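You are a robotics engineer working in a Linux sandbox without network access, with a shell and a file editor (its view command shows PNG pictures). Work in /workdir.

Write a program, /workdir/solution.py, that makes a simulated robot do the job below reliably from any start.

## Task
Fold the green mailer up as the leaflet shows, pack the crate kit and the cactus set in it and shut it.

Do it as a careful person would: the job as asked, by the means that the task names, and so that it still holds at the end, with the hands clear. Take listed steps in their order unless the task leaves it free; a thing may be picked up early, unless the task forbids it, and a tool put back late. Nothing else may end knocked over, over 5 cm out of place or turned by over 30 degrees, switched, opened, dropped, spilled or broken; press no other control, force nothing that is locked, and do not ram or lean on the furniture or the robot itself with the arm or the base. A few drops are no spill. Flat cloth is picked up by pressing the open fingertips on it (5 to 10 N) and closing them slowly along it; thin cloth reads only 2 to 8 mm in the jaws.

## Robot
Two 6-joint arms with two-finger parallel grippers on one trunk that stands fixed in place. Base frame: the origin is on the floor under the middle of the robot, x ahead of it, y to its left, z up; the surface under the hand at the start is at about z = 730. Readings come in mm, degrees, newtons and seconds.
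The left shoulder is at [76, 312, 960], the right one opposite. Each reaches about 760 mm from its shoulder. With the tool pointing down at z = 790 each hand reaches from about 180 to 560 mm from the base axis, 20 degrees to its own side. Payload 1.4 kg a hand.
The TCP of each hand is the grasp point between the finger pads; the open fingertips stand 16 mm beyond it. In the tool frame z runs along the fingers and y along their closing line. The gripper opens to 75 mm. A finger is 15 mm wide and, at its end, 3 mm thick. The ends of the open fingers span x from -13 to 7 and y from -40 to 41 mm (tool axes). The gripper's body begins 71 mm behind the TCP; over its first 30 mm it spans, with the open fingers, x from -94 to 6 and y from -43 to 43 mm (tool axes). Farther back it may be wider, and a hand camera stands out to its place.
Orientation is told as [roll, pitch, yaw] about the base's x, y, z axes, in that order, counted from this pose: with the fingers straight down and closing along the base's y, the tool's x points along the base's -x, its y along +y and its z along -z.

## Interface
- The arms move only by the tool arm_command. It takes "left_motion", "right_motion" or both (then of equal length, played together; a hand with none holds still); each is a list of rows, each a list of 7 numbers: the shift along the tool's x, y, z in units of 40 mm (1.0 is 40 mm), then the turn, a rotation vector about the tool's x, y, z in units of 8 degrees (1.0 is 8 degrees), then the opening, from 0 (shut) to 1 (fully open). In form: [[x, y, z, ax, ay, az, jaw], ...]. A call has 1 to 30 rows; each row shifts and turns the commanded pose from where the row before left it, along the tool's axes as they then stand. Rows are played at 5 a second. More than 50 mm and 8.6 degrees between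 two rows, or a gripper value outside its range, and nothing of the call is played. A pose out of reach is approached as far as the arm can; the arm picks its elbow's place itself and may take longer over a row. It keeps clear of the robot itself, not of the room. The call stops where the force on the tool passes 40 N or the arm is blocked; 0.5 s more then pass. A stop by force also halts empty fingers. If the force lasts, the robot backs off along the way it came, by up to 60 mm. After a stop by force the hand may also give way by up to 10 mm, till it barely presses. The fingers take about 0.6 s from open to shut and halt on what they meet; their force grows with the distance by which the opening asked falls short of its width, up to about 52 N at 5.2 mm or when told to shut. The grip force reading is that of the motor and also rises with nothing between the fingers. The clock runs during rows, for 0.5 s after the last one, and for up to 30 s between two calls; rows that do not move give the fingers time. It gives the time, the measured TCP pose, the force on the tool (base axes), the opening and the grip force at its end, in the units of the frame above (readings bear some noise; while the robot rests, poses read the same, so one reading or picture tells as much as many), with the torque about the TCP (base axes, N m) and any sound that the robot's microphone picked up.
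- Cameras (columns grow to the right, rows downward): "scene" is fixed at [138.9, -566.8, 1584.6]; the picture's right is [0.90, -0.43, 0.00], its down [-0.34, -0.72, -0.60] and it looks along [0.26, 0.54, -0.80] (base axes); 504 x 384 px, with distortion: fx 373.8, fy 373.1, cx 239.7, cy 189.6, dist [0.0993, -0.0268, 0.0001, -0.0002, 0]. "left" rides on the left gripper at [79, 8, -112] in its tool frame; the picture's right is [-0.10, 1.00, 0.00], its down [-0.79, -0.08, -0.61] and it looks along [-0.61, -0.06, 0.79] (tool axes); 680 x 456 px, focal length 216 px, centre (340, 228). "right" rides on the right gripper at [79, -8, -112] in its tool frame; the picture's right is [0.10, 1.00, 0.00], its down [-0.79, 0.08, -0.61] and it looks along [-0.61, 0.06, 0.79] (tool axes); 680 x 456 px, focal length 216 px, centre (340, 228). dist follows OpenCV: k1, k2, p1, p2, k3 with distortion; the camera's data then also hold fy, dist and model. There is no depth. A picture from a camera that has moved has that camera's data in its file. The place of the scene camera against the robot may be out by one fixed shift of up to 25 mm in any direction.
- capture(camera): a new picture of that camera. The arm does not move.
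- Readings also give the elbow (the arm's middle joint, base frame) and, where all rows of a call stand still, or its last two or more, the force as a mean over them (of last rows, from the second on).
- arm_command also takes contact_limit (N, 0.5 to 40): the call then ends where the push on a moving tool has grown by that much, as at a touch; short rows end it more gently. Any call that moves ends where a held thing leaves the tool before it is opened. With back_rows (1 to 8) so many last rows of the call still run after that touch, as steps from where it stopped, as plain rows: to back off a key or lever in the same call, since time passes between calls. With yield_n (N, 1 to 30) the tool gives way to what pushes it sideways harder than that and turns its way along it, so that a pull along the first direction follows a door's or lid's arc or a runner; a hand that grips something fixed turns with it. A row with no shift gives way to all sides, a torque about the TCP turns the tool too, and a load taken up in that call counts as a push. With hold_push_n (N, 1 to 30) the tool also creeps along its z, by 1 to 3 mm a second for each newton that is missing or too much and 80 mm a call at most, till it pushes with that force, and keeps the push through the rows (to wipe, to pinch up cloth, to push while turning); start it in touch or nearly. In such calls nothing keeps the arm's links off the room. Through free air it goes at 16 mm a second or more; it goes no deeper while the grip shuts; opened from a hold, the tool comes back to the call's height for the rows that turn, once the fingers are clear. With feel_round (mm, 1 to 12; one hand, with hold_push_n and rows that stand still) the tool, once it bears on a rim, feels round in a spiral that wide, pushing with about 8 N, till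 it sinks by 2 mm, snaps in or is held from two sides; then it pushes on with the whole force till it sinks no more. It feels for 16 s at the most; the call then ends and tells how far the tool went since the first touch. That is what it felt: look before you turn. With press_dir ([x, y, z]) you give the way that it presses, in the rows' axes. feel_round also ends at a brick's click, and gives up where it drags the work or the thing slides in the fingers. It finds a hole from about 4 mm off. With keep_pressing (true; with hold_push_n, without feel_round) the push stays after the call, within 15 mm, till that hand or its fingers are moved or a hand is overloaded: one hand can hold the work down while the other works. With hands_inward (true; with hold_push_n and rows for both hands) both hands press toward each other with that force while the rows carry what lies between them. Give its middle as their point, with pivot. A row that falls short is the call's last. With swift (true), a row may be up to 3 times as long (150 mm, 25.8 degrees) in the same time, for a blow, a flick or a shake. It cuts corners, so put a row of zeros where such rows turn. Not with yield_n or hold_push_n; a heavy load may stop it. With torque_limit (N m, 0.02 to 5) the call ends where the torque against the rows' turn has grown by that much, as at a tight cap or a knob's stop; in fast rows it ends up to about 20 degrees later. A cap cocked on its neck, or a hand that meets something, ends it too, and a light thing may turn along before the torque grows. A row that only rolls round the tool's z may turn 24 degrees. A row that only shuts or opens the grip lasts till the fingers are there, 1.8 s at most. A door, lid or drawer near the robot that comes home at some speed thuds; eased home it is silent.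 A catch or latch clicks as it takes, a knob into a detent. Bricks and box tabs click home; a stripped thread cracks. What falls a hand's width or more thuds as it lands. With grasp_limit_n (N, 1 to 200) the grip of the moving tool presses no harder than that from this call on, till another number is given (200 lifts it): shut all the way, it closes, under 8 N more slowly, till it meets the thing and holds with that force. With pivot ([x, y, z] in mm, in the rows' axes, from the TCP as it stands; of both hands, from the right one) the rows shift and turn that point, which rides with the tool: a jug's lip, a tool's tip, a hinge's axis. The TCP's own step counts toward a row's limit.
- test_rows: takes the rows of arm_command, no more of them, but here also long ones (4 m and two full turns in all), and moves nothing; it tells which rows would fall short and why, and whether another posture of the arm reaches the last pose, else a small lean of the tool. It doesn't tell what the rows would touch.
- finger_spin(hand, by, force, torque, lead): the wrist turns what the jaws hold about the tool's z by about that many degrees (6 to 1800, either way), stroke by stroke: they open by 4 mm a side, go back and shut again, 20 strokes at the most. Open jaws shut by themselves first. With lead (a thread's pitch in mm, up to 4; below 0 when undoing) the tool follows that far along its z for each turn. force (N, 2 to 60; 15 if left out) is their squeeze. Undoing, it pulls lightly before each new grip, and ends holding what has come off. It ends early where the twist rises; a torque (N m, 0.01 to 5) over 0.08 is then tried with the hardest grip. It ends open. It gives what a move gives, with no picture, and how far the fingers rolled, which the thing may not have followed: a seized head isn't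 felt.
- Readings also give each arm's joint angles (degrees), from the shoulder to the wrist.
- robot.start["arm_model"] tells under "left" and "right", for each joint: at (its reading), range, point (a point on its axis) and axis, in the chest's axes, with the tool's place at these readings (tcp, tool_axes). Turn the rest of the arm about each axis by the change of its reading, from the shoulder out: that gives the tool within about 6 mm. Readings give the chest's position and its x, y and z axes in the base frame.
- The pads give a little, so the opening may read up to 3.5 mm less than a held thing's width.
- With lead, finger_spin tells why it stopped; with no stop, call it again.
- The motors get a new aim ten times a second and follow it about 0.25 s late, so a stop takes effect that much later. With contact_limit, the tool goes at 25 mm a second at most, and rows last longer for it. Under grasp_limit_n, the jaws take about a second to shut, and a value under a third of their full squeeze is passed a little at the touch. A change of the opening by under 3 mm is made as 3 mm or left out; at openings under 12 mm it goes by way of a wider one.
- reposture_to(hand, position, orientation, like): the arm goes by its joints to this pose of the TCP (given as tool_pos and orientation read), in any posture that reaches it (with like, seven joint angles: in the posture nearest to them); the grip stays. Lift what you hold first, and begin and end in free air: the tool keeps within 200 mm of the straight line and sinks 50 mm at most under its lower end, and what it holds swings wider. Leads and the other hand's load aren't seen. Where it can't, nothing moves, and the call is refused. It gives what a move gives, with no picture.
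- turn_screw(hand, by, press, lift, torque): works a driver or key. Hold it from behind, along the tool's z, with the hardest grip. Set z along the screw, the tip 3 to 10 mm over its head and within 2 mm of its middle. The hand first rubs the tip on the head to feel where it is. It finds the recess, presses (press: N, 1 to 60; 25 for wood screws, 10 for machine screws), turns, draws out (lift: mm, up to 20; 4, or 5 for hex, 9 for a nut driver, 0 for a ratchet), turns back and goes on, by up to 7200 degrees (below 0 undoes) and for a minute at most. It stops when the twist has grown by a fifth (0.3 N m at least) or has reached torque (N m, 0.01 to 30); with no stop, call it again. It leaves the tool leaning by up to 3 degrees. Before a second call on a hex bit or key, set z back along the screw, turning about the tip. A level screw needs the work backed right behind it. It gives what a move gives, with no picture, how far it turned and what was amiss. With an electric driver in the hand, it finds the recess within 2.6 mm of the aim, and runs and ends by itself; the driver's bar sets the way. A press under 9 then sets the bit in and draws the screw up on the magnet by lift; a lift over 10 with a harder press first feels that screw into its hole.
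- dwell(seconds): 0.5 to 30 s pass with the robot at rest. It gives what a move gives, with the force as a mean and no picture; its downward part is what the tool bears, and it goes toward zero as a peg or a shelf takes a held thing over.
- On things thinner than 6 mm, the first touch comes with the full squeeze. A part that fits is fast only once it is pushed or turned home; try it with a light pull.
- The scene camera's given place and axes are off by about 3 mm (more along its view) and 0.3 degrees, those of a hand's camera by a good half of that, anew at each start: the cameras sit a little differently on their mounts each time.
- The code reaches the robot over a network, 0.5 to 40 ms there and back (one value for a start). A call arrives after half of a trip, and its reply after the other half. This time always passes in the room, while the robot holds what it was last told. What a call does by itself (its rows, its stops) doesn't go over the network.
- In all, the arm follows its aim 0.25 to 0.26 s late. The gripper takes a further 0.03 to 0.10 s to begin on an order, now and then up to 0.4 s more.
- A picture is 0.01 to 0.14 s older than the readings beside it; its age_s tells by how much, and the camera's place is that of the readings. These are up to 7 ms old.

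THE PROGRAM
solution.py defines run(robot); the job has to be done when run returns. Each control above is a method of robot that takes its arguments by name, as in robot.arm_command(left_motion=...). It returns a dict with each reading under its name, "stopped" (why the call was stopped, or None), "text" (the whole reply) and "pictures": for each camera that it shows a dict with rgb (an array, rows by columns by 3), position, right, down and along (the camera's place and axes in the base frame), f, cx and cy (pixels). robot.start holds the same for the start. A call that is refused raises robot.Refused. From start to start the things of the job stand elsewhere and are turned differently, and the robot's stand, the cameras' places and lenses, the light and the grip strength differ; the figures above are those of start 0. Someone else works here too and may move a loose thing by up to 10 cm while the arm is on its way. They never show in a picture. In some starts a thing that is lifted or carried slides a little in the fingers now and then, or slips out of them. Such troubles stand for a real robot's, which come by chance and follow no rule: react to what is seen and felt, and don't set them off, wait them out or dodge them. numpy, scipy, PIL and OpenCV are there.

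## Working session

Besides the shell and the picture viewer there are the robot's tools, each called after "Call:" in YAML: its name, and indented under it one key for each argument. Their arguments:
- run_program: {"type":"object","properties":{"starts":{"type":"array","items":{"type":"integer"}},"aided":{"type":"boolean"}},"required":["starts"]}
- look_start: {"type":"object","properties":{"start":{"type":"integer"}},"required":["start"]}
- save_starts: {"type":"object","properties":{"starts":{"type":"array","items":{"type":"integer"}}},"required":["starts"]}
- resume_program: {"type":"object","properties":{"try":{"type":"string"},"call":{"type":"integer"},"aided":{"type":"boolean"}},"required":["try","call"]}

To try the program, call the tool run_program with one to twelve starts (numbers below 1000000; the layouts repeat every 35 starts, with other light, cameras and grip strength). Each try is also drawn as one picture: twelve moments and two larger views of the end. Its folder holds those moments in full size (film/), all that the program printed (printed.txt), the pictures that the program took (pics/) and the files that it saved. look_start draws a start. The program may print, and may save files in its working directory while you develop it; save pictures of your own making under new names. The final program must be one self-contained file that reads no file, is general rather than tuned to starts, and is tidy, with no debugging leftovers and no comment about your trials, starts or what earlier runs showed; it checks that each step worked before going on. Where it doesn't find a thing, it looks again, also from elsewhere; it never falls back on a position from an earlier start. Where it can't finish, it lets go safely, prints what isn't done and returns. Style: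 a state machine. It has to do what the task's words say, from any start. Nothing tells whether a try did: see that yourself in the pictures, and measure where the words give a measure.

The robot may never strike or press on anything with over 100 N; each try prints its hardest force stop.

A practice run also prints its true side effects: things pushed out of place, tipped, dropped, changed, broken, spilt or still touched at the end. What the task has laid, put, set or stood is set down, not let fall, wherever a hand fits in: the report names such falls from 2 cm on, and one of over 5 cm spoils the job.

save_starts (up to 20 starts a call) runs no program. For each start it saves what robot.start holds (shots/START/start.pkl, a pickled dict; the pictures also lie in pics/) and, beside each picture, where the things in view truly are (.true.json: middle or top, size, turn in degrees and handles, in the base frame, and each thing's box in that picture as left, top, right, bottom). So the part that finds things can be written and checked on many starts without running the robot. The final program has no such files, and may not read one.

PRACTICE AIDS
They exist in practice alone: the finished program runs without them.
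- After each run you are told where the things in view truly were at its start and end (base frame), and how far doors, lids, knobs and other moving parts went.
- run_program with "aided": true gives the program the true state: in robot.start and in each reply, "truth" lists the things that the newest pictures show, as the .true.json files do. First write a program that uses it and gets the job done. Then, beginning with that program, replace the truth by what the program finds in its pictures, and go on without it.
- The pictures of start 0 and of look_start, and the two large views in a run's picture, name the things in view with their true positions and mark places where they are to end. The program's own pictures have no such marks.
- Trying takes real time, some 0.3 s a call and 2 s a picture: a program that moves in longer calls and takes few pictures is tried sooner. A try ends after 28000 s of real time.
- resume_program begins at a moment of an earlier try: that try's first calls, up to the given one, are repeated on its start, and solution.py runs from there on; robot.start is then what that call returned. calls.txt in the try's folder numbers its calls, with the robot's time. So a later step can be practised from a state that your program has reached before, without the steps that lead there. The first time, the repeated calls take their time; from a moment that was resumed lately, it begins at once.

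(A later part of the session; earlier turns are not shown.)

```bash
cd /workdir && cat t.sh && cat src/g_4.py && diff src_083/g_4.py src/g_4.py; awk '/CK s9/,0' runs/084_start212/log.txt | cut -c1-260 | head -70
```

```text
#!/bin/bash
# t.sh FIRST [N]: tails of the logs from run FIRST on
cd /workdir; for d in runs/*; do n=$(basename $d | cut -d_ -f1); if [ $((10#$n)) -ge $1 ]; then echo "== $d"; grep "^CK" $d/log.txt | tail -1;  grep -v "^CK" $d/log.txt | tail -${2:-6} | cut -c1-${3:-200}; fi; done

    def hover(self, hand, ranges):
        """Looks at the mailer from over the hand's own side of it."""
        hand.go(*hand.travel(vec(175, -10, 90), lean(10, 28), 0, 90), free=True)
        return self.observe([hand.side], ranges, 10)

    @staticmethod
    def under_side(hand, angle, reach=108, shift=(0, 0, 0), **how):
        """A waypoint for the shut fingers under the side panel at this angle, so far from its crease."""
        outer = hand.side + " outer"
        spot = hand.on(outer, HALF_U + reach, -3, 5, {outer: angle})[0]
        return hand.to(spot + shift, lean(28, np.interp(angle, (30, 90), (50, 40))), 0, **how)

    def raise_side(self, side):
        """Lifts the mailer by its lid to get the fingers under the side panel, and bends that up."""
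        actor, holder = self.pair(side)
        under, self.heard = partial(self.under_side, actor), self.rig.clicks
        self.hold_lid(holder, 85)
        self.hover(actor, {"back": (60, 95)})
        actor.go(under(0, 150, (0, 0, 50), speed=20), free=True)
        self.set_down = holder, [self.lid_grip(holder, 85, speed=8)]
        holder.go(self.lid_grip(holder, 86, 54, 3, push=NO_PUSH, speed=8))
        self.rig.settle(holder.side, within=2)
        actor.go(under(0, 145, (0, 0, 20), speed=12), under(0, 108, (0, 0, 18), speed=10), under(0, 108, (0, 0, 46), speed=8))
        self.rig.move(**{side: [under(30, rows=8)], holder.side: [self.lid_grip(holder, 84, 8, rows=8)]})
        self.rig.settle(holder.side, within=2)
        self.set_down = None
        holder.go(self.lid_grip(holder, 84, push=(0, 0, -4), rows=4))
        actor.go(*[under(t, speed=12) for t in (45, 60, 78)], actor.to(rows=10))
        rep("raised", actor, holder)
        actor.go(*[under(t, speed=15) for t in (60, 45, 30)], under(28, 160, speed=15))
        self.box.angle[side + " outer"] = 40
        actor.park()
        holder.go(self.lid_grip(holder, 89, speed=4), holder.to(rows=5))
        self.leave_lid(holder)

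    def curled(self, side):
        """Whether the last pictures show the side panel rolled before and sprung open, rather than straight."""
        shapes = [Mailer(self.box.place, {**self.box.angle, side + " top": top, side + " inner": inner}) for top, inner in ((2, 2), (44, 68))]
        straight, rolled = (shape.scan(self.views, side + " outer", 10, 92) for shape in shapes)
        self.box.angle = shapes[int(rolled > straight)].angle
        return rolled > straight

    def roll_side(self, side):
        """Rolls the raised side panel over the ears and pinches it till its tab is in the slot."""
        actor, holder = self.pair(side)
        outer, top, inner = (side + part for part in (" outer", " top", " inner"))
        under, again = partial(self.under_side, actor), self.curled(side)
        first = dict(self.box.angle)

        def over(angle, **how):
            roll = np.interp(angle, (0, 60, 90, 120, 150), (40, 27, 25, 19, 10))
            spot, inward = actor.on(inner, INNER_U + 42, -3, np.interp(angle, (60, 130), (4, 0)),
                                    {outer: 90, top: min(angle, 90), inner: max(0, angle - 90)})
            outside = 84 if again else np.interp(angle, (0, 45, 90, 130), (80, 94, 93, 87))
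            push = inward * np.interp(angle, (90, 140), (1.5, 0)) - EX * again * np.interp(angle, (110, 146), (2.5, 0))
            return actor.to(spot, lean(33, roll), max(0.0, (outside - spot[0]) / cos(roll)), push, finger=-1, **how)

        if first["back"] < 77:
            self.hold_lid(holder, 89)
            self.leave_lid(holder)
        self.hold_wall(holder, 38, SIDELONG)
        if not again:
            low = max(first[outer] - 15, 10)
            actor.go(*actor.rise(110), under(low, 160, (25, 0, 20), joints=True), under(low, 150, speed=15), under(low, speed=10),
                     *[under(t, speed=12) for t in (30, 45, 60, 75, 88) if t > min(first[outer], 80)])
            self.box.angle.update({outer: 80, top: 5, inner: 5})
            angles = (15, 40, 65, 90, 110, 130, 146)
        else:
            actor.go(*actor.rise(110), actor.to(vec(190, -3, 70), lean(28, 45), OPEN, finger=1, joints=True),
                     *[actor.to(vec(u, -3, w), finger=1, speed=12) for u, w in ((165, 40), (135, 26), (96, 38))], over(90, speed=6))
            self.box.angle[outer] = 86
            angles = (110, 130, 146)
        rep("up", actor, holder)
        self.observe([side], {outer: (75 if again else 0, 95), "back": (65, 95)}, 6)
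        if self.box.angle[outer] < 60:
            raise Trouble("the %s wall did not rise" % side)
        actor.go(*[over(t, speed=8) for t in angles])
        self.box.angle.update({outer: 52, top: 44, inner: 68})
        rep("over", actor, holder, finger=-1)
        if not self.lock_tab(actor):
            raise Trouble("the %s tab is not in its slot" % side)
        self.box.angle.update({name: 89.5 for name in (outer, side + " front ear", side + " back ear")})
        self.box.angle.update({top: 84, inner: 96, "front": 88, "back": 88})
        self.locked.add(side)
        actor.park()
        self.let_go(holder)

    def lock_tab(self, hand):
        """Pinches the doubled wall, its tab riding over the base, rocks the hand to hook the tab into its slot, and
        presses the wall's top; tells whether the tab has clicked home."""
        def pinch(w, roll, gap, **how):
            return hand.to(vec(75, -3, w), lean(33, roll), gap, finger=-1, shut=True, **how)

        hand.go(hand.to(vec(53, -3, 18), lean(33, -7), 37, NO_PUSH, finger=-1, speed=4))
        hand.go(pinch(20, -7, 15, rows=8), pinch(20, 0, 10, rows=4), grasp_limit_n=25)
        rep("shut", hand, finger=-1)
        hooked = hand.arm.gap < 13
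        for press in (14, 20) * hooked:
            if self.rig.clicks > self.heard:
                break
            hand.go(hand.to(push=(0, 0, -press), rows=3), pinch(18, -16, 20, rows=8), pinch(18, 0, 10, rows=6))
            rep("rocked", hand, finger=-1)
        hand.go(hand.to(push=NO_PUSH, rows=2), hand.to(gap=30, rows=3), hand.to(vec(80, -25, 85), lean(33, 10), 36, speed=12), free=True)
        rep("left", hand)
        R = lean(10, 4, 90)
        for u in (78, 73, 83) * hooked:
            if self.rig.clicks > self.heard:
                break
            hand.go(hand.to(vec(u, -4, 85), R, 0, speed=15), hand.to(vec(u, -2, 70), speed=8), free=True)
            self.rig.settle(hand.side)
            hand.go(hand.to(vec(u, -2, 61), speed=4), hand.to(push=bear(R, 22), rows=6), hand.to(rows=2))
            rep("pressed", hand)
            hand.go(hand.to(push=NO_PUSH, rows=4), hand.to(vec(u, -4, 85), speed=10))
        return self.rig.clicks > self.heard
36a37,43
>     def curled(self, side):
>         """Whether the last pictures show the side panel rolled before and sprung open, rather than straight."""
>         shapes = [Mailer(self.box.place, {**self.box.angle, side + " top": top, side + " inner": inner}) for top, inner in ((2, 2), (44, 68))]
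>         straight, rolled = (shape.scan(self.views, side + " outer", 10, 92) for shape in shapes)
>         self.box.angle = shapes[int(rolled > straight)].angle
>         return rolled > straight
> 
41c48,49
<         under, first = partial(self.under_side, actor), dict(self.box.angle)
---
>         under, again = partial(self.under_side, actor), self.curled(side)
>         first = dict(self.box.angle)
47,48c55,57
<             gap = max(0.0, (np.interp(angle, (0, 45, 90, 130), (80, 94, 93, 87)) - spot[0]) / cos(roll))
<             return actor.to(spot, lean(33, roll), gap, inward * np.interp(angle, (90, 140), (1.5, 0)), finger=-1, **how)
---
>             outside = 84 if again else np.interp(angle, (0, 45, 90, 130), (80, 94, 93, 87))
>             push = inward * np.interp(angle, (90, 140), (1.5, 0)) - EX * again * np.interp(angle, (110, 146), (2.5, 0))
>             return actor.to(spot, lean(33, roll), max(0.0, (outside - spot[0]) / cos(roll)), push, finger=-1, **how)
54c63
<         if first[top] + first[inner] < 45:
---
>         if not again:
58c67
<             self.box.angle.update({outer: 80, top: first[top] + 5, inner: first[inner] + 5})
---
>             self.box.angle.update({outer: 80, top: 5, inner: 5})
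62,64c71,73
<                      *[actor.to(vec(u, -3, w), finger=1, speed=12) for u, w in ((165, 40), (135, 26), (92, 40))])
<             self.box.angle[outer] = 80
<             angles = (90, 110, 130, 146)
---
>                      *[actor.to(vec(u, -3, w), finger=1, speed=12) for u, w in ((165, 40), (135, 26), (96, 38))], over(90, speed=6))
>             self.box.angle[outer] = 86
>             angles = (110, 130, 146)
66c75
<         self.observe([side], {outer: (0, 95), "back": (65, 95)}, 6)
---
>         self.observe([side], {outer: (75 if again else 0, 95), "back": (65, 95)}, 6)
70c79
<         self.box.angle.update({outer: 60, top: 45, inner: 40})
---
>         self.box.angle.update({outer: 52, top: 44, inner: 68})
90,91c99,102
<         if hooked:
<             hand.go(hand.to(push=(0, 0, -14), rows=3), pinch(18, -16, 20, rows=8), pinch(18, 0, 10, rows=6))
---
>         for press in (14, 20) * hooked:
>             if self.rig.clicks > self.heard:
>                 break
>             hand.go(hand.to(push=(0, 0, -press), rows=3), pinch(18, -16, 20, rows=8), pinch(18, 0, 10, rows=6))
CK s9 raise the right side call 237 t 504 03:14 cpu 34
239 lid l:(25,57,142) e(-0,-1,-1) F(1,-1,5) g2 :: F=83 B=84 |409,-12,-88
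241 seen r 0.90 [403.8 -15.3 -88.4] B~84 Rfe~84 ::  |409,-12,-88
251 raised r:(115,-4,103) e(3,-1,-2) F(1,-0,-1) g0 l:(31,63,143) e(6,3,-1) F(3,-1,4) g2 :: Ro=65 Rt=8 Ri=7 |414,-3,-87 tilt 1
261 seen lrs 0.97 [411.5 -10.1 -86.5] F~82 B~79 Rfe~84 Ro~32 :: Ro=31 Rt=1 Ri=1 |414,-6,-86
CK s10 roll the right side call 261 t 555 03:15 cpu 38
264 took l:(39,-54,42) e(-1,0,-1) F(-0,-0,0) g2 :: F=81 B=78 |418,-5,-86
267 up r:(99,-2,106) e(4,0,-3) F(0,0,-1) g0 l:(40,-53,41) e(3,-1,-3) F(0,-0,7) g2 :: F=86 Ro=79 Rt=5 Ri=4 |416,-5,-86
268 seen r 0.97 [411.   -8.5 -86.4] B~77 Rfe~84 Ro~79 ::  |416,-5,-86
269 over r:(50,1,31) e(-1,4,5) F(1,-2,2) g36 l:(38,-54,41) e(3,-1,-3) F(1,-2,7) g2 :: Ro=90 Rt=63 Ri=79 |417,-5,-86
271 shut r:(75,1,24) e(1,4,4) F(0,2,0) g8 :: Rt=60 Ri=120 |416,-5,-86
272 rocked r:(75,-3,18) e(-0,-0,-0) F(-2,3,10) g9 :: Rt=63 Ri=117 |416,-5,-86
273 rocked r:(76,-8,10) e(1,-5,-8) F(-3,4,13) g9 ::  |416,-5,-86
274 left r:(80,-25,85) e(0,-0,-0) F(-1,1,-1) g36 :: Rbe=87 Ro=52 Rt=36 Ri=68 |416,-5,-86
279 pressed r:(74,-4,57) e(-3,-2,-4) F(-1,-1,21) g0 :: Rbe=103 Ro=56 Ri=81 |416,-5,-86
284 pressed r:(66,-3,57) e(-7,-2,-5) F(-1,-1,20) g0 :: Rbe=111 Ro=59 Rt=39 |416,-5,-86
290 pressed r:(80,-4,57) e(-2,-3,-5) F(-1,-2,20) g0 :: Rbe=97 Ro=51 |416,-5,-86
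MISHAP the right tab is not in its slot ['roll_side']
CK r307 RETRY the right tab is not in its slot call 307 t 644 03:19 cpu 41
310 seen lrs 0.92 [416.   -9.5 -86.5] F~82 B~78 Rfe~84 Ro~82 Rt~44 :: Rt=36 Ri=68 |418,-6,-86
312 took l:(39,-52,44) e(-0,1,0) F(-0,-0,0) g2 :: F=82 Rbe=91 |424,-4,-86
315 up r:(60,-7,48) e(-1,-4,-3) F(1,0,-1) g55 l:(39,-52,42) e(2,0,-1) F(2,-0,8) g2 :: F=85 Ro=87 |423,-4,-85
316 seen r 0.86 [416.3  -7.6 -85.8] B~76 Rfe~84 Ro~85 Rt~44 ::  |423,-4,-85
317 over r:(53,-2,27) e(2,1,1) F(1,-2,1) g33 l:(38,-53,42) e(2,0,-1) F(1,-1,7) g2 :: Rbe=89 Rt=50 Ri=98 |423,-3,-85
319 shut r:(75,-1,21) e(1,2,1) F(-1,2,-1) g9 :: Ro=90 Rt=59 Ri=121 |423,-4,-85
320 rocked r:(76,-5,15) e(0,-2,-3) F(-1,1,11) g9 :: Rt=61 Ri=119 |423,-4,-85
321 rocked r:(77,-9,8) e(1,-6,-10) F(-3,4,12) g9 ::  |423,-4,-85
322 left r:(78,-24,86) e(-2,1,1) F(-1,2,-1) g36 :: B=77 Rbe=87 Ro=52 Rt=36 Ri=70 |423,-4,-86
325 pressed r:(74,-3,57) e(-5,-2,-4) F(-1,-2,21) g0 :: Rbe=100 Ro=56 Ri=83 |423,-4,-86
331 pressed r:(66,-4,57) e(-7,-3,-5) F(-0,-1,22) g0 :: Rbe=110 Ro=58 Ri=80 |423,-4,-86
337 pressed r:(77,-4,57) e(-6,-3,-5) F(-1,-2,22) g0 :: lid=0 Rbe=101 Ro=54 Rt=38 |423,-4,-86
MISHAP the right tab is not in its slot ['roll_side']
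CK r354 RETRY the right tab is not in its slot call 354 t 730 03:22 cpu 46
357 seen lrs 0.90 [421.1  -8.1 -86.1] F~82 B~77 Rfe~84 Ro~94 Rt~44 :: Ro=52 Rt=36 Ri=70 |423,-4,-86
360 took r:(16,-52,29) e(-1,0,-0) F(2,-1,1) g2 :: F=82 Rbe=91 |427,-4,-86
368 seen lrs 0.77 [404.   -2.4 -91.6] Rfe~84 Ro~94 Rt~44 ::  |407,3,-91
373 took l:(40,-57,41) e(1,-2,-2) F(0,-1,0) g2 ::  |407,3,-91
376 up r:(61,-7,49) e(-1,-4,-3) F(3,-1,0) g55 l:(40,-55,41) e(3,-2,-3) F(1,-1,5) g2 :: F=86 Ro=85 |407,3,-91
377 seen r 0.84 [400.3   0.5 -91.2] B~74 Rfe~84 Ro~83 Rt~44 ::  |407,3,-91
378 over r:(54,-0,27) e(2,3,1) F(1,-0,2) g33 l:(38,-52,41) e(4,-2,-3) F(2,-2,6) g2 :: Rbe=89 Ro=88 Rt=50 Ri=100 |407,4,-90
380 shut r:(76,-1,21) e(1,2,1) F(-1,1,-1) g8 :: Ro=90 Rt=58 Ri=121 |407,4,-91
381 rocked r:(76,-5,15) e(0,-2,-3) F(-2,2,10) g9 ::  |407,4,-91
382 rocked r:(78,-9,7) e(2,-6,-11) F(-5,4,11) g9 :: Rt=60 Ri=120 |407,4,-91
383 left r:(81,-23,85) e(1,2,0) F(-2,2,-2) g36 :: Rbe=87 Ro=52 Rt=36 Ri=72 |407,4,-91
385 pressed r:(73,-4,58) e(-5,-2,-3) F(-0,-2,22) g0 :: Rbe=102 Ro=56 Rt=34 Ri=83 |407,4,-91
391 pressed r:(65,-4,58) e(-8,-2,-4) F(-1,-2,22) g0 :: Rbe=114 Ro=60 Rt=37 Ri=81 |407,4,-91
397 pressed r:(78,-5,57) e(-5,-3,-4) F(-0,-2,22) g0 :: Rbe=99 Ro=53 Rt=38 |407,4,-91
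MISHAP the right tab is not in its slot ['roll_side']
CK r414 RETRY the right tab is not in its slot call 414 t 835 03:26 cpu 51
417 seen lrs 0.94 [406.   -0.6 -91.2] F~82 B~76 Rfe~84 Ro~49 Rt~44 :: Rt=36 Ri=72 |408,3,-91
419 lid l:(27,46,139) e(1,-3,-4) F(1,2,3) g2 :: F=83 B=88 lid=2 Rbe=91 |407,4,-90
427 took l:(40,-54,42) e(1,-0,-1) F(0,2,0) g2 :: B=78 |412,3,-90
430 up r:(62,-7,48) e(1,-4,-4) F(2,-1,-0) g55 l:(41,-53,41) e(4,-1,-3) F(1,-1,8) g2 :: F=86 Ro=86 |410,3,-90
431 seen r 0.89 [402.8   0.  -90.8] B~76 Rfe~84 Ro~84 Rt~44 ::  |410,3,-90
432 over r:(53,-1,27) e(2,2,2) F(1,-2,1) g33 l:(41,-51,41) e(4,-1,-3) F(0,-2,7) g2 :: Rbe=89 Ro=88 Rt=49 Ri=100 |410,4,-90
434 shut r:(75,-1,21) e(0,2,1) F(-1,1,0) g8 :: Ro=90 Rt=59 Ri=121 |410,4,-90
435 rocked r:(76,-5,15) e(0,-2,-3) F(-2,2,10) g9 :: Rt=62 Ri=118 |410,4,-90
436 rocked r:(77,-10,7) e(1,-7,-11) F(-2,4,14) g9 ::  |410,4,-91
437 left r:(78,-23,85) e(-2,1,-0) F(-2,2,-2) g36 :: Rbe=87 Ro=52 Rt=36 Ri=72 |410,4,-91
439 pressed r:(75,-4,58) e(-3,-2,-3) F(-1,-2,21) g0 :: Rbe=97 Ro=54 Ri=83 |410,4,-90
443 pressed r:(65,-3,57) e(-8,-1,-4) F(0,-1,22) g0 :: Rbe=114 Ro=59 |410,4,-90
449 pressed r:(80,-5,57) e(-2,-3,-4) F(-0,-2,21) g0 :: Rbe=94 Ro=50 Rt=39 Ri=81 |410,4,-90
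MISHAP the right tab is not in its slot ['roll_side']
CK r466 RETRY the right tab is not in its slot call 466 t 941 03:29 cpu 56
GAVE UP roll the right side
```

```bash
cd /workdir && for d in runs/083_* runs/084_*; do echo "== $d"; awk '/CK s4/,/CK s5/' $d/log.txt | grep -E "held|set|CK s5" | cut -c1-170 | tail -3;  awk '/CK s10/,0' $d/log.txt | grep -E " (took|up|over|shut|rocked) " | head -5 | cut -c1-150; done
```

```text
== runs/083_start177
123 held l:(13,-68,79) e(-2,2,4) F(-0,0,3) g2 :: B=139 lid=12 Lbe=-7 |406,-14,-90 tilt 1
CK s5 fold the right back ear call 130 t 285 01:41 cpu 17
265 took l:(38,-53,43) e(-2,2,0) F(-0,-1,0) g2 :: F=80 B=80 |412,8,-90
268 up r:(98,-4,107) e(3,-2,-3) F(1,-0,-0) g0 l:(38,-51,42) e(1,2,-1) F(1,-1,6) g2 :: F=86 Ro=80 Rt=5 Ri=4 |411,8,-89
270 over r:(50,1,32) e(-2,4,5) F(1,-1,4) g36 l:(37,-53,42) e(1,2,-1) F(1,-2,6) g2 :: Rfe=89 Rbe=89 Ro=89 Rt=84 Ri=58 |412,9,-89
272 shut r:(74,2,25) e(-1,5,5) F(-1,2,1) g8 :: Ro=90 Rt=62 Ri=118 |412,9,-89
273 rocked r:(75,-2,19) e(-0,1,1) F(-2,2,11) g9 :: B=87 Rt=80 Ri=100 |412,9,-89
== runs/083_start184
134 held l:(13,-69,79) e(-2,1,4) F(-2,0,3) g2 :: B=140 lid=13 Lbe=-7 |416,-19,-89
CK s5 fold the right back ear call 141 t 300 01:41 cpu 18
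277 took l:(39,-52,43) e(-1,1,-0) F(1,1,2) g2 :: F=81 B=80 |436,0,-90
280 up r:(98,-2,108) e(3,-0,-1) F(1,-0,-2) g0 l:(40,-51,41) e(3,2,-2) F(0,-2,5) g2 :: F=85 Ro=80 Rt=5 Ri=4 |435,0,-91
282 over r:(52,2,32) e(-0,5,6) F(2,-3,2) g34 l:(39,-56,41) e(3,2,-2) F(0,-2,7) g2 :: Rfe=90 Ro=90 Rt=82 Ri=62 |435,0,-90
284 shut r:(75,1,24) e(-0,5,5) F(1,1,1) g8 :: Rbe=90 Rt=62 Ri=118 |435,0,-91
285 rocked r:(76,-2,18) e(0,1,-0) F(-1,2,11) g9 :: Rt=77 Ri=104 |435,0,-91
== runs/083_start186
== runs/083_start188
== runs/083_start189
190 held l:(13,-70,79) e(-2,0,4) F(-1,1,4) g2 :: B=139 lid=11 Lbe=-6 |402,-5,-90 tilt 2
CK s5 fold the right back ear call 197 t 475 01:46 cpu 39
331 took l:(40,-54,42) e(1,0,-0) F(-1,-1,0) g2 :: B=82 |410,2,-86
334 up r:(97,-2,106) e(3,0,-3) F(1,-0,-0) g0 l:(41,-53,41) e(3,-1,-2) F(1,-2,7) g2 :: F=86 Ro=81 Rt=5 Ri=4 |410,2,-86
336 over r:(50,2,33) e(-1,5,7) F(2,-2,4) g36 l:(40,-52,41) e(3,-1,-2) F(1,-2,7) g2 :: Ro=90 Rt=86 Ri=53 |410,2,-86
338 shut r:(75,3,26) e(0,7,7) F(-1,1,2) g9 :: Rbe=90 Rt=61 Ri=119 |410,3,-86
339 rocked r:(78,0,21) e(2,3,3) F(-1,1,14) g9 :: B=88 Rt=81 Ri=100 |410,3,-86
== runs/083_start194
== runs/083_start195
121 held l:(14,-68,81) e(-1,2,6) F(-1,1,3) g2 :: B=139 lid=12 Lbe=-7 |403,2,-87
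CK s5 fold the right back ear call 128 t 280 01:40 cpu 17
265 took l:(40,-54,42) e(1,-1,-2) F(-1,-0,-0) g2 :: B=82 |395,26,-86
268 up r:(99,-2,107) e(3,-0,-2) F(1,-1,-2) g0 l:(41,-52,41) e(3,1,-2) F(1,-1,7) g2 :: F=86 Rfe=88 Ro=80 Rt=5 Ri=4 |395,25,-86
270 over r:(48,2,35) e(-3,4,7) F(1,-2,4) g36 l:(42,-51,41) e(3,1,-2) F(0,-2,8) g2 :: Rbe=92 Ro=89 Rt=87 Ri=51 |395,25,-86
272 shut r:(71,3,27) e(-2,7,7) F(-2,1,1) g9 :: Rfe=90 Rbe=90 Rt=61 Ri=119 |396,26,-86
273 rocked r:(71,-2,20) e(-5,1,2) F(-4,2,11) g9 :: B=87 Rt=81 Ri=99 |396,26,-86
== runs/083_start198
121 held l:(12,-69,82) e(-3,1,6) F(-2,1,3) g2 :: B=138 Lbe=-5 Rbe=-5 Rw=2 |411,-4,-88
CK s5 fold the right back ear call 128 t 284 01:41 cpu 17
262 took l:(39,-52,44) e(-1,1,1) F(-1,0,0) g2 :: F=82 B=80 |422,11,-87
265 up r:(98,-4,105) e(3,-2,-4) F(1,-0,-3) g0 l:(39,-52,42) e(1,2,-0) F(0,-2,6) g2 :: F=86 Ro=80 Rt=5 Ri=4 |421,10,-87
267 over r:(50,-0,31) e(-1,3,6) F(3,-3,2) g36 l:(37,-60,41) e(1,2,-0) F(1,-2,8) g2 :: Ro=89 Rt=80 Ri=62 |422,10,-87
269 shut r:(76,3,25) e(1,6,4) F(-2,3,-0) g9 :: Rbe=90 Rt=61 Ri=118 |422,10,-87
270 rocked r:(75,-2,19) e(-1,1,1) F(-0,2,13) g9 :: Rt=75 Ri=106 |422,10,-87
== runs/083_start202
128 held l:(12,-68,80) e(-3,2,5) F(-0,1,3) g2 :: B=140 lid=12 Lbe=-7 |413,-8,-89 tilt 2
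CK s5 fold the right back ear call 135 t 299 01:42 cpu 18
258 took l:(40,-54,43) e(0,-1,-0) F(1,1,-1) g3 :: F=82 B=81 |425,2,-89
261 up r:(98,-3,106) e(4,-1,-4) F(2,2,-2) g0 l:(41,-54,40) e(4,-0,-3) F(-1,-2,7) g3 :: F=86 Ro=80 Rt=5 Ri=4 |425,2,-89
263 over r:(53,2,32) e(0,4,5) F(3,-2,3) g33 l:(40,-53,40) e(5,-0,-3) F(1,-1,7) g3 :: Ro=89 Rt=88 Ri=57 |425,2,-89
265 shut r:(75,4,26) e(0,7,6) F(-2,3,1) g9 :: Rfe=90 Rt=62 Ri=118 |425,3,-89
266 rocked r:(73,-1,18) e(-2,2,0) F(-3,2,10) g9 :: B=87 Rbe=89 Rt=80 Ri=100 |425,3,-89
== runs/083_start205
   # 130 ['stopped in row 2 (right hand): the held thing left the tool; the commanded pose is now the measured one']
145 held l:(16,-71,77) e(1,-1,2) F(-1,1,3) g2 :: B=138 lid=12 Lbe=-5 |395,-15,-90 tilt 1
CK s5 fold the right back ear call 152 t 340 01:43 cpu 20
275 took l:(40,-53,43) e(-1,1,-0) F(0,-0,1) g2 :: F=80 B=80 |420,-4,-88
278 up r:(98,-3,106) e(3,-1,-3) F(1,1,-2) g0 l:(39,-54,42) e(3,-1,-2) F(0,-1,6) g2 :: F=85 Ro=80 Rt=5 Ri=4 |418,-4,-88
280 over r:(51,2,32) e(-1,4,5) F(3,-3,2) g36 l:(38,-54,42) e(4,-0,-2) F(1,-2,6) g2 :: Rfe=90 Rbe=95 Ro=90 Rt=78 Ri=62 |418,-3,-88
282 shut r:(76,3,25) e(1,6,5) F(-2,2,2) g8 :: Rbe=90 Rt=61 Ri=119 |418,-3,-88
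283 rocked r:(77,-0,20) e(2,3,2) F(-1,2,14) g9 :: Rt=70 Ri=110 |418,-3,-88
== runs/083_start206
130 held l:(14,-68,81) e(-1,2,5) F(0,1,4) g2 :: B=139 lid=12 Lbe=-6 |404,-15,-89 tilt 1
CK s5 fold the right back ear call 137 t 300 01:41 cpu 18
262 took r:(16,-50,31) e(-1,2,1) F(0,-1,0) g2 :: F=81 B=80 |435,-10,-88
277 took l:(40,-56,42) e(-0,-2,-1) F(-0,-0,0) g3 ::  |407,5,-89
280 up r:(98,-3,106) e(3,-0,-2) F(0,-0,-1) g0 l:(40,-54,41) e(4,-1,-3) F(0,-1,7) g3 :: F=86 Ro=79 Rt=5 Ri=4 |407,5,-89
282 over r:(52,1,33) e(-1,4,6) F(2,-2,4) g34 l:(37,-55,40) e(4,-1,-3) F(0,-2,7) g3 :: Rbe=92 Ro=89 Rt=79 Ri=64 |407,5,-89
284 shut r:(74,3,25) e(-0,6,5) F(-1,2,0) g8 :: Rbe=90 Rt=60 Ri=120 |408,5,-89
== runs/083_start207
122 held l:(12,-65,84) e(-0,1,2) F(0,1,-1) g2 :: B=137 lid=11 Lbe=-4 |391,-21,-91 tilt 2
CK s5 fold the right back ear call 129 t 277 01:41 cpu 17
251 took l:(39,-55,42) e(-1,0,-0) F(0,-0,0) g2 :: F=82 B=79 |391,-12,-88
254 up r:(97,-3,106) e(3,-1,-3) F(1,-0,-1) g0 l:(40,-53,41) e(3,-1,-2) F(1,-1,7) g2 :: F=86 Ro=81 Rt=5 Ri=4 |391,-12,-88
256 over r:(51,2,31) e(-1,5,5) F(2,-1,3) g36 l:(40,-52,41) e(3,-1,-2) F(-0,-1,7) g2 :: Rbe=95 Ro=90 Rt=78 Ri=63 |391,-12,-88
258 shut r:(75,3,25) e(1,6,4) F(0,1,4) g8 :: Rbe=90 Rt=60 Ri=119 |391,-12,-88
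259 rocked r:(77,1,21) e(1,4,3) F(1,-1,14) g9 :: Rt=68 Ri=112 |391,-12,-88
== runs/084_start212
MISHAP a pose is out of reach ['fold_back', 'set_back']
CK s5 fold the right back ear call 141 t 279 03:06 cpu 18
264 took l:(39,-54,42) e(-1,0,-1) F(-0,-0,0) g2 :: F=81 B=78 |418,-5,-86
267 up r:(99,-2,106) e(4,0,-3) F(0,0,-1) g0 l:(40,-53,41) e(3,-1,-3) F(0,-0,7) g2 :: F=86 Ro=79 Rt=5 Ri=4 |416,-5,-86
269 over r:(50,1,31) e(-1,4,5) F(1,-2,2) g36 l:(38,-54,41) e(3,-1,-3) F(1,-2,7) g2 :: Ro=90 Rt=63 Ri=79 |417,-5,-86
271 shut r:(75,1,24) e(1,4,4) F(0,2,0) g8 :: Rt=60 Ri=120 |416,-5,-86
272 rocked r:(75,-3,18) e(-0,-0,-0) F(-2,3,10) g9 :: Rt=63 Ri=117 |416,-5,-86
== runs/084_start216
   # 118 ['stopped in row 3 (right hand): the held thing left the tool; the commanded pose is now the measured one']
MISHAP a pose is out of reach ['fold_back', 'set_back']
CK s5 fold the right back ear call 151 t 306 03:07 cpu 18
280 took l:(40,-54,42) e(1,-1,-1) F(-1,1,-0) g2 :: F=82 B=78 |402,-12,-90
283 up r:(99,-2,106) e(3,-0,-3) F(2,1,-1) g0 l:(41,-54,41) e(3,-1,-2) F(1,-3,8) g2 :: F=86 Ro=80 Rt=5 Ri=4 |401,-12,-90
285 over r:(50,2,32) e(-1,5,6) F(3,-2,4) g36 l:(41,-53,41) e(4,-1,-3) F(0,-2,8) g2 :: Ro=90 Rt=76 Ri=64 |401,-12,-90
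287 shut r:(75,3,24) e(1,6,5) F(-1,2,2) g8 :: Rbe=90 Rt=60 Ri=119 |402,-12,-90
317 took l:(40,-54,43) e(-0,-1,0) F(-0,0,1) g2 :: B=78 |404,-11,-90
== runs/084_start219
MISHAP a pose is out of reach ['fold_back', 'set_back']
CK s5 fold the right back ear call 147 t 290 03:07 cpu 18
280 took r:(17,-52,29) e(1,-1,-0) F(-1,0,0) g2 :: B=77 |417,-1,-82
289 took l:(39,-54,42) e(-0,0,-1) F(0,-1,2) g2 :: F=79 B=75 |426,6,-89 tilt 1
292 up r:(99,-4,106) e(4,-1,-3) F(1,0,-2) g0 l:(41,-53,40) e(4,-0,-3) F(0,-1,6) g2 :: F=86 Rfe=88 Ro=79 Rt=5 Ri=4 |424,7,-89
294 over r:(49,1,32) e(-2,4,5) F(2,-2,3) g36 l:(38,-56,40) e(4,-0,-3) F(-0,-1,6) g2 :: Rfe=89 Rbe=92 Ro=89 Rt=70 Ri=74 |424,7,-89
296 shut r:(74,2,24) e(-1,6,4) F(-1,2,1) g8 :: Rbe=90 Rt=59 Ri=121 |424,7,-89
== runs/084_start221
== runs/084_start223
MISHAP a pose is out of reach ['fold_back', 'set_back']
CK s5 fold the right back ear call 194 t 421 03:10 cpu 32
323 took l:(40,-53,43) e(1,0,0) F(1,-1,0) g3 :: B=78 |418,5,-83
326 up r:(99,-2,106) e(4,0,-3) F(-0,1,-2) g0 l:(40,-54,41) e(3,-1,-2) F(1,-1,7) g3 :: F=86 Ro=79 Rt=5 Ri=4 |417,5,-83
328 over r:(50,3,34) e(-1,5,7) F(-0,-2,2) g36 l:(37,-54,41) e(3,-1,-2) F(-0,-1,7) g3 :: Rfe=89 Rbe=94 Ro=90 Rt=76 Ri=64 |417,5,-82
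330 shut r:(76,3,25) e(0,8,6) F(0,3,2) g8 :: Rbe=90 Rt=60 Ri=119 |418,5,-82
331 rocked r:(75,-1,19) e(-0,2,1) F(-2,4,12) g9 :: Rt=65 Ri=115 |418,6,-82
== runs/084_start224
MISHAP a pose is out of reach ['fold_back', 'set_back']
CK s5 fold the right back ear call 218 t 503 03:11 cpu 44
353 took l:(39,-53,44) e(-1,1,1) F(0,-1,2) g2 :: B=76 |398,17,-84
356 up r:(98,-3,107) e(3,-1,-3) F(0,-1,-2) g0 l:(38,-51,43) e(2,1,-1) F(2,-2,7) g2 :: F=85 Ro=81 Rt=5 Ri=4 |399,15,-84
358 over r:(53,1,31) e(0,4,5) F(2,-2,2) g34 l:(38,-51,43) e(2,1,-1) F(1,-1,8) g2 :: Ro=90 Rt=66 Ri=80 |399,16,-84
360 shut r:(76,2,23) e(1,5,4) F(-1,1,-0) g9 :: Rfe=90 Rt=59 Ri=120 |399,16,-84
361 rocked r:(78,-1,18) e(2,2,0) F(-1,2,12) g9 ::  |399,16,-84
== runs/084_start229
108 in the way cactus set [ 461.9 -289.3   50.9]
MISHAP a pose is out of reach ['fold_back', 'set_back']
CK s5 fold the right back ear call 159 t 313 03:07 cpu 18
288 took l:(39,-53,44) e(-1,1,1) F(1,-1,1) g2 :: F=82 B=79 |420,3,-85
291 up r:(98,-2,107) e(2,-0,-2) F(0,-1,-1) g0 l:(39,-51,42) e(2,1,-1) F(1,-2,7) g2 :: F=85 Ro=79 Rt=5 Ri=4 |420,2,-85
293 over r:(51,1,31) e(-1,4,6) F(1,-2,2) g36 l:(35,-56,42) e(2,1,-1) F(1,-1,7) g2 :: Ro=90 Rt=79 Ri=61 |420,3,-85
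295 shut r:(75,2,25) e(1,6,4) F(-1,2,2) g9 :: Rbe=90 Rt=60 Ri=119 |421,3,-85
319 took r:(19,-52,28) e(2,-2,-2) F(-0,1,-1) g2 :: F=83 B=78 |425,2,-85
== runs/084_start232
MISHAP a pose is out of reach ['fold_back', 'set_back']
CK s5 fold the right back ear call 148 t 296 03:07 cpu 19
273 took r:(15,-52,30) e(-0,-0,0) F(-1,1,-1) g2 :: B=76 |412,-19,-84
283 took l:(39,-56,41) e(-1,0,-1) F(1,-1,0) g2 :: F=81 B=74 |406,-15,-92
286 up r:(98,-4,107) e(4,-1,-2) F(2,-2,-1) g0 l:(40,-53,40) e(3,-2,-4) F(0,-1,6) g2 :: F=86 Rfe=88 Ro=80 Rt=5 Ri=4 |406,-15,-92
288 over r:(50,2,33) e(-1,5,7) F(1,-3,3) g36 l:(41,-52,40) e(3,-2,-4) F(0,-1,7) g2 :: Rfe=90 Ro=90 Rt=70 Ri=69 |406,-15,-92
290 shut r:(76,4,26) e(1,7,6) F(-0,2,-1) g9 :: Rbe=90 Rt=58 Ri=121 |406,-14,-92
== runs/084_start240
MISHAP a pose is out of reach ['fold_back', 'set_back']
CK s5 fold the right back ear call 167 t 334 03:08 cpu 20
295 took l:(39,-54,43) e(-1,1,0) F(0,-1,0) g3 :: B=76 |405,-7,-83
298 up r:(98,-3,106) e(3,-1,-3) F(1,-1,-2) g0 l:(40,-52,41) e(3,1,-2) F(1,-0,7) g3 :: F=85 Ro=78 Rt=5 Ri=4 |404,-7,-83
300 over r:(51,2,31) e(-1,5,4) F(-0,0,2) g36 l:(35,-55,41) e(3,1,-2) F(0,-2,7) g3 :: Ro=89 Rt=58 Ri=85 |404,-6,-83
302 shut r:(76,2,22) e(1,6,2) F(-2,3,-1) g9 :: Ri=121 |404,-6,-83
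303 rocked r:(77,-1,17) e(2,2,-1) F(-1,3,9) g9 :: Rt=59 |404,-6,-83
== runs/084_start241
MISHAP a pose is out of reach ['fold_back', 'set_back']
CK s5 fold the right back ear call 180 t 359 03:08 cpu 26
304 took l:(39,-53,43) e(-1,1,-0) F(1,-1,1) g2 :: B=77 |404,-3,-87
307 up r:(98,-3,106) e(4,-1,-3) F(1,0,-1) g0 l:(40,-50,41) e(3,2,-2) F(0,-1,6) g2 :: F=86 Ro=79 Rt=5 Ri=4 |404,-3,-87
309 over r:(49,-0,30) e(-2,3,5) F(3,-2,3) g36 l:(37,-57,41) e(3,2,-2) F(-1,1,7) g2 :: Rbe=90 Ro=88 Rt=73 Ri=70 |404,-3,-87
311 shut r:(75,2,24) e(-1,5,4) F(-1,2,0) g8 :: Ro=90 Rt=63 Ri=117 |404,-2,-87
312 rocked r:(75,-2,19) e(-1,1,1) F(-2,2,11) g9 ::  |404,-2,-87
== runs/084_start242
MISHAP a pose is out of reach ['fold_back', 'set_back']
CK s5 fold the right back ear call 136 t 266 03:06 cpu 17
278 took l:(39,-55,44) e(-0,0,2) F(-0,0,0) g2 :: F=82 B=78 |389,-1,-89
281 up r:(98,-4,107) e(3,-2,-2) F(1,-0,-2) g0 l:(39,-52,43) e(1,-1,-1) F(1,-1,7) g2 :: F=86 Ro=81 Rt=5 Ri=4 |389,-2,-89
283 over r:(50,2,31) e(-2,5,5) F(1,-2,3) g36 l:(41,-51,43) e(1,-1,-1) F(0,-1,7) g2 :: Rfe=90 Rbe=95 Ro=90 Rt=75 Ri=66 |389,-2,-89
285 shut r:(75,4,25) e(1,6,4) F(-1,-1,6) g8 :: Rbe=90 Rt=60 Ri=120 |389,-1,-89
312 took l:(39,-54,42) e(-1,1,-0) F(1,1,1) g3 :: B=77 |390,-1,-90
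== runs/084_start244
MISHAP a pose is out of reach ['fold_back', 'set_back']
CK s5 fold the right back ear call 156 t 311 03:07 cpu 20
417 took l:(41,-56,41) e(1,-0,-1) F(1,-1,1) g2 :: B=79 |429,0,-87
420 up r:(98,-3,106) e(3,-1,-3) F(1,-1,-1) g0 l:(41,-54,40) e(4,-2,-4) F(-0,-1,6) g2 :: F=86 Ro=80 Rt=5 Ri=4 |429,1,-87
422 over r:(50,3,34) e(-1,5,7) F(3,-2,5) g36 l:(39,-54,40) e(4,-2,-3) F(1,-0,7) g2 :: Rfe=90 Rbe=96 Ro=90 Rt=77 Ri=61 |429,1,-87
424 shut r:(74,5,26) e(0,8,6) F(-1,2,1) g8 :: Rbe=90 Rt=60 Ri=119 |430,1,-87
425 rocked r:(74,0,20) e(-2,3,2) F(-2,3,12) g9 :: Rt=66 Ri=114 |430,1,-87
```

```bash
cd /workdir && cat src/g_2.py; diff src_083/g_2.py src/g_2.py; for f in a_core b_view c_model e_hand f_job g_1 g_3 g_7; do echo "--- $f"; diff src_083/$f.py src/$f.py; done
```

```text
    @staticmethod
    def check_grip(hand, name, least=0.8, most=6.0):
        if not least < hand.arm.gap < most:
            raise Trouble("the fingers missed the " + name)

    def wall_grip(self, hand, u, tip=0.0, shift=(0, 0, 0), grip=DEEP, **how):
        """A waypoint for fingers on both faces of the front wall, which leans out by `tip` more than at rest."""
        slant, (height, roll) = 90 - self.box.angle["front"] + tip, grip
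        return hand.to(vec(u, -HALF_V - height * sin(slant), CARD / 2 + height * cos(slant)) + shift,
                       turn(EX, slant) @ lean(0, roll, 90), **how)

    def take_wall(self, hand, u, grip=DEEP):
        """Comes down the front wall's slant and grips it."""
        slant = 90 - self.box.angle["front"]
        over = vec(u + 15, -HALF_V - 72 * sin(slant), CARD / 2 + 72 * cos(slant))
        hand.go(*hand.travel(over, turn(EX, slant) @ lean(0, grip[1], 90), 40, 80), self.wall_grip(hand, u, grip=grip, speed=10), free=True)
        self.rig.settle(hand.side, within=1.5)
        hand.go(hand.to(gap=0, rows=4), grasp_limit_n=200)
        rep("took", hand)
        self.check_grip(hand, "front wall")

    def hold_wall(self, hand, u, grip=DEEP):
        """Grips the front wall, stands it upright and presses the mailer on the table."""
        self.take_wall(hand, u, grip)
        self.holder, self.box.angle["front"] = hand, 86
        hand.go(self.wall_grip(hand, u, grip=grip, push=(0, 0, -6), speed=5, rows=3))

    def fold_back(self):
        self.raise_back()
        self.set_back()

    def raise_back(self):
        actor, holder, box = self.right, self.left, self.box

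        def fork(rise, angle, u=62, shift=(0, 0, 0), **how):
            out, share = vec(0, cos(angle), sin(angle)), angle / 90
            hinge = vec(u, -HALF_V, CARD / 2) + 2 * HALF_V * vec(0, cos(rise), sin(rise))
            return actor.to(hinge + 115 * out + shift, tool_frame(-vec(1, -0.2 + 0.22 * share, 0.12 + 0.22 * share), -out), **how)

        up, R, first = vec(0, -15, 70), lean(30), box.angle["back"] + box.angle["lid"] / 2
        place = np.maximum(self.flat_place, (380, 0, -90))
        actor.park()
        if first < 28:
            self.take_wall(holder, 25)
            self.set_down = holder, [self.wall_grip(holder, 25, speed=10)]
            lift = [self.wall_grip(holder, 25, 0, (0, 0, 15), speed=8)]
            if place[0] > box.place[0] + 20:  # the higher it hangs, the less far back its end reaches
                lift.append(self.wall_grip(holder, 25, 15, (0, -5, 88), speed=10))
            box.place = place
            holder.go(*lift, self.wall_grip(holder, 25, 29, up, speed=10))
            actor.go(*actor.rise(110), fork(0, first, 175, up + vec(0, -20, 14), gap=OPEN, joints=True), fork(0, first, shift=up, speed=15))
            actor.go(actor.to(gap=0, rows=4), grasp_limit_n=200)
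            self.check_grip(actor, "lid", most=14)
            self.rig.move(left=[self.wall_grip(holder, 25, 17, rows=8)], right=[fork(16, 16 + first, rows=8)])
            self.set_down = actor, [fork(0, 22, speed=10)]
            rep("handed", actor, holder)
            holder.go(holder.to(gap=36, rows=3), self.wall_grip(holder, 40, 17, (0, -10, 45), speed=12),
                      self.wall_grip(holder, 40, 8, (0, -8, 85), speed=12), holder.to(vec(20, 0, 105), R, speed=15),
                      holder.to(vec(20, 8, 50), gap=OPEN, speed=12))
            rep("released", actor, holder)
            holder.go(holder.to(vec(20, -3, 24), speed=12))
            self.rig.move(left=[holder.to(vec(20, -3, CARD + heel(R)), rows=6), holder.to(push=bear(R, 18), rows=3)],
                          right=[fork(0, 31, push=(0, -0.8, 1.4), rows=6), actor.to(rows=3)])
            self.set_down = None
        else:
            self.shift_to(place)
            holder.press(20, -3, R, OPEN, 18, 85)
            actor.go(*actor.rise(110), fork(0, first, 175, (0, 0, 14), gap=OPEN, joints=True), fork(0, first, speed=15))
        actor.go(*[fork(0, t, shift=5 * vec(0, -sin(t), cos(t)), gap=20, push=1.8 * vec(0, -sin(t), cos(t)), speed=10)
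                   for t in (45, 60, 75, 88) if t > min(first, 80)])
        actor.go(actor.to(gap=0, rows=4))
        rep("up", actor, holder)
        self.check_grip(actor, "lid", most=14)
        far = np.linalg.norm(actor.where()[1:] - (HALF_V, CARD / 2))
        box.angle["back"] = 75
        self.rig.move(left=[holder.to(push=NO_PUSH, rows=3), holder.to(vec(30, -25, 85), speed=12), holder.to(vec(90, -40, 200), speed=25)],
                      right=[actor.to(push=NO_PUSH, rows=3)])
        actor.go(actor.to(actor.where() + vec(0, -5, 25), push=NO_PUSH, speed=10))
        out = -actor.axes()[:, 0]
        spot = (actor.where() + (140 - far) * unit(out * (0, 1, 1))) * (0, 1, 1) + 15 * EX
        self.take_lid(holder, spot, np.degrees(np.arctan2(out[2], out[1])))
        actor.go(actor.to(gap=45, push=NO_PUSH, rows=3), actor.back(90))
        actor.park()

    def take_lid(self, hand, spot, angle):
        """Grips the standing lid from above, over the tuck flap."""
        R = turn(EX, angle - 90) @ lean(0, 34, 90)
        hand.go(*hand.travel(spot - 90 * R[:, 2], R, OPEN, 200), hand.to(spot, speed=15), free=True)
        hand.go(hand.to(gap=0, rows=4))
        rep("lid", hand)
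        self.check_grip(hand, "lid")

    def set_back(self):
        """Tips the gripped lid over the base, which bears on the table, until the back crease has set."""
        hand, box = self.left, self.box

        def tipped(rise, wall, bend=0, press=0, **how):
            lid = wall + bend
            spot = vec(15, -HALF_V, CARD / 2) + sum(r * vec(0, cos(t), sin(t)) for r, t in ((97, rise), (58, wall), (82, lid)))
            return hand.to(spot, turn(EX, lid - 90) @ lean(0, 34, 90), push=(0, 0, -press), **how)

        box.place = self.home.copy()
        self.set_down = hand, [tipped(1, 86, speed=10)]
        hand.go(tipped(45, 98, speed=10), tipped(60, 120, speed=10))
        for rise, wall in ((40, 124), (20, 128), (0, 132), (0, 142)):
            hand.go(tipped(rise, wall, 7, 2.5, speed=8))
        hand.go(tipped(0, 147, 3, 7.5, rows=5))
        self.rig.wait(20)
        rep("held", hand)
        box.angle["back"] = 85
        hand.go(tipped(0, 140, 6, 2.5, rows=3), tipped(0, 120, 4, 1.5, speed=10), tipped(1, 100, 2, 0.7, speed=10), tipped(1, 86, speed=10))
        self.set_down = None
        hand.go(hand.to(gap=50, rows=3), hand.back(85))
        hand.park()
94c94
<     def set_back(self, top=144):
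---
>     def set_back(self):
98,99c98,99
<         def tipped(rise, wall, load, **how):
<             lid = wall + 7 * load
---
>         def tipped(rise, wall, bend=0, press=0, **how):
>             lid = wall + bend
101c101
<             return hand.to(spot, turn(EX, lid - 90) @ lean(0, 34, 90), push=(0, 0, -2.5 * load), **how)
---
>             return hand.to(spot, turn(EX, lid - 90) @ lean(0, 34, 90), push=(0, 0, -press), **how)
104,108c104,109
<         self.set_down = hand, [tipped(1, 86, 0, speed=10)]
<         hand.go(tipped(45, 98, 0, speed=10), tipped(60, 120, 0, speed=10))
<         for rise, wall in ((40, 124), (20, 128), (0, 132), (0, top)):
<             hand.go(tipped(rise, wall, 1, speed=8))
<         self.rig.wait(15)
---
>         self.set_down = hand, [tipped(1, 86, speed=10)]
>         hand.go(tipped(45, 98, speed=10), tipped(60, 120, speed=10))
>         for rise, wall in ((40, 124), (20, 128), (0, 132), (0, 142)):
>             hand.go(tipped(rise, wall, 7, 2.5, speed=8))
>         hand.go(tipped(0, 147, 3, 7.5, rows=5))
>         self.rig.wait(20)
111c112
<         hand.go(tipped(0, 120, 0.6, speed=10), tipped(1, 100, 0.3, speed=10), tipped(1, 86, 0, speed=10))
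---
>         hand.go(tipped(0, 140, 6, 2.5, rows=3), tipped(0, 120, 4, 1.5, speed=10), tipped(1, 100, 2, 0.7, speed=10), tipped(1, 86, speed=10))
--- a_core
--- b_view
--- c_model
--- e_hand
117,118c117,119
<     def peel(self, crease, way, length, R, top, press):
<         """Raises a flat flap: one finger stands by its crease, the other pinches its edge, and the hand rolls."""
---
>     def peel(self, crease, way, length, R, top, press, ahead):
>         """Raises a flat flap: one finger stands by its crease, the other pinches its edge, and the hand rolls.
>         The hand presses down with `press` newtons and toward the crease with `ahead`."""
124c125
<         push = bear(R, press) - 2 * way
---
>         push, stand = bear(R, press) - ahead * way, bear(R, press) - (ahead - 2) * way
127c128
<         self.go(self.to(pivot, finger=foot, speed=4), self.to(push=bear(R, press), finger=0.6 * foot, rows=3))
---
>         self.go(self.to(pivot, finger=foot, speed=4), self.to(push=stand, finger=0.6 * foot, rows=3))
140c141
<         self.go(self.to(push=bear(R, press), finger=foot, gap=min(OPEN, span + 8)), self.to(rows=3), self.to(push=NO_PUSH, rows=3),
---
>         self.go(self.to(push=stand, finger=foot, gap=min(OPEN, span + 8)), self.to(rows=3), self.to(push=NO_PUSH, rows=3),
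--- f_job
12a13
> OVER_SIDE = vec(0, -24, 62)  # from where the hand comes down on a side wall
--- g_1
78c78
<             self.bring(self.flat_place, 2)
---
>             self.bring(self.flat_place, 2 if self.box.place[0] > 345 else 1)
88c88,89
<         actor.peel((58, -HALF_V), (0, -1), FRONT_V - HALF_V, R, 48, 23)
---
>         ahead = np.interp(self.box.place[0], (335, 368), (6, 2))  # keeps the arm's aim off the robot's stand
>         actor.peel((58, -HALF_V), (0, -1), FRONT_V - HALF_V, R, 48, 23, ahead)
--- g_3
--- g_7
3c3
<         """Takes the mailer by its front wall and slides it to a place, unless it stands there."""
---
>         """Slides the mailer to a place, unless it stands there: by its front wall or, once the tuck hangs over that, by a side."""
5,6c5,8
<             ways = [self.wall_grip(Hand(self.rig, hand.side, Mailer(place)), 15) for place in (self.box.place, goal)]
<             return min(hand.arm.reach(way.tip, way.R) for way in ways)
---
>             hands = [Hand(self.rig, hand.side, Mailer(place)) for place in (self.box.place, goal)]
>             if by_side:
>                 return min(self.side_grip(there)[2] for there in hands)
>             return min(hand.arm.reach(way.tip, way.R) for way in (self.wall_grip(there, 15) for there in hands))
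8c10
<         off = self.box.place - goal
---
>         off, by_side = self.box.place - goal, self.box.angle["tuck"] > 30
14c16,19
<         self.take_wall(hand, 15)
---
>         if by_side:
>             spot = self.hold_side(hand, 0)
>         else:
>             self.take_wall(hand, 15)
16c21
<         hand.go(self.wall_grip(hand, 15, 0, (0, 0, 1), speed=8), free=True)
---
>         hand.go(hand.to(spot + EZ, speed=8) if by_side else self.wall_grip(hand, 15, 0, EZ, speed=8), free=True)
18c23
<         self.let_go(hand)
---
>         (self.leave_side if by_side else self.let_go)(hand)
65c70
<                                 {**outer, side + " top": (0, 95), side + " inner": (0, 100)}, lambda side=side: side in self.locked))
---
>                                 outer, lambda side=side: side in self.locked))
83c88
<                 if state.at_home and self.box.angle["back"] > 70 and self.box.angle["lid"] < 30:
---
>                 if state.at_home and self.box.angle["back"] > 70 and self.box.angle["lid"] < 18:
```

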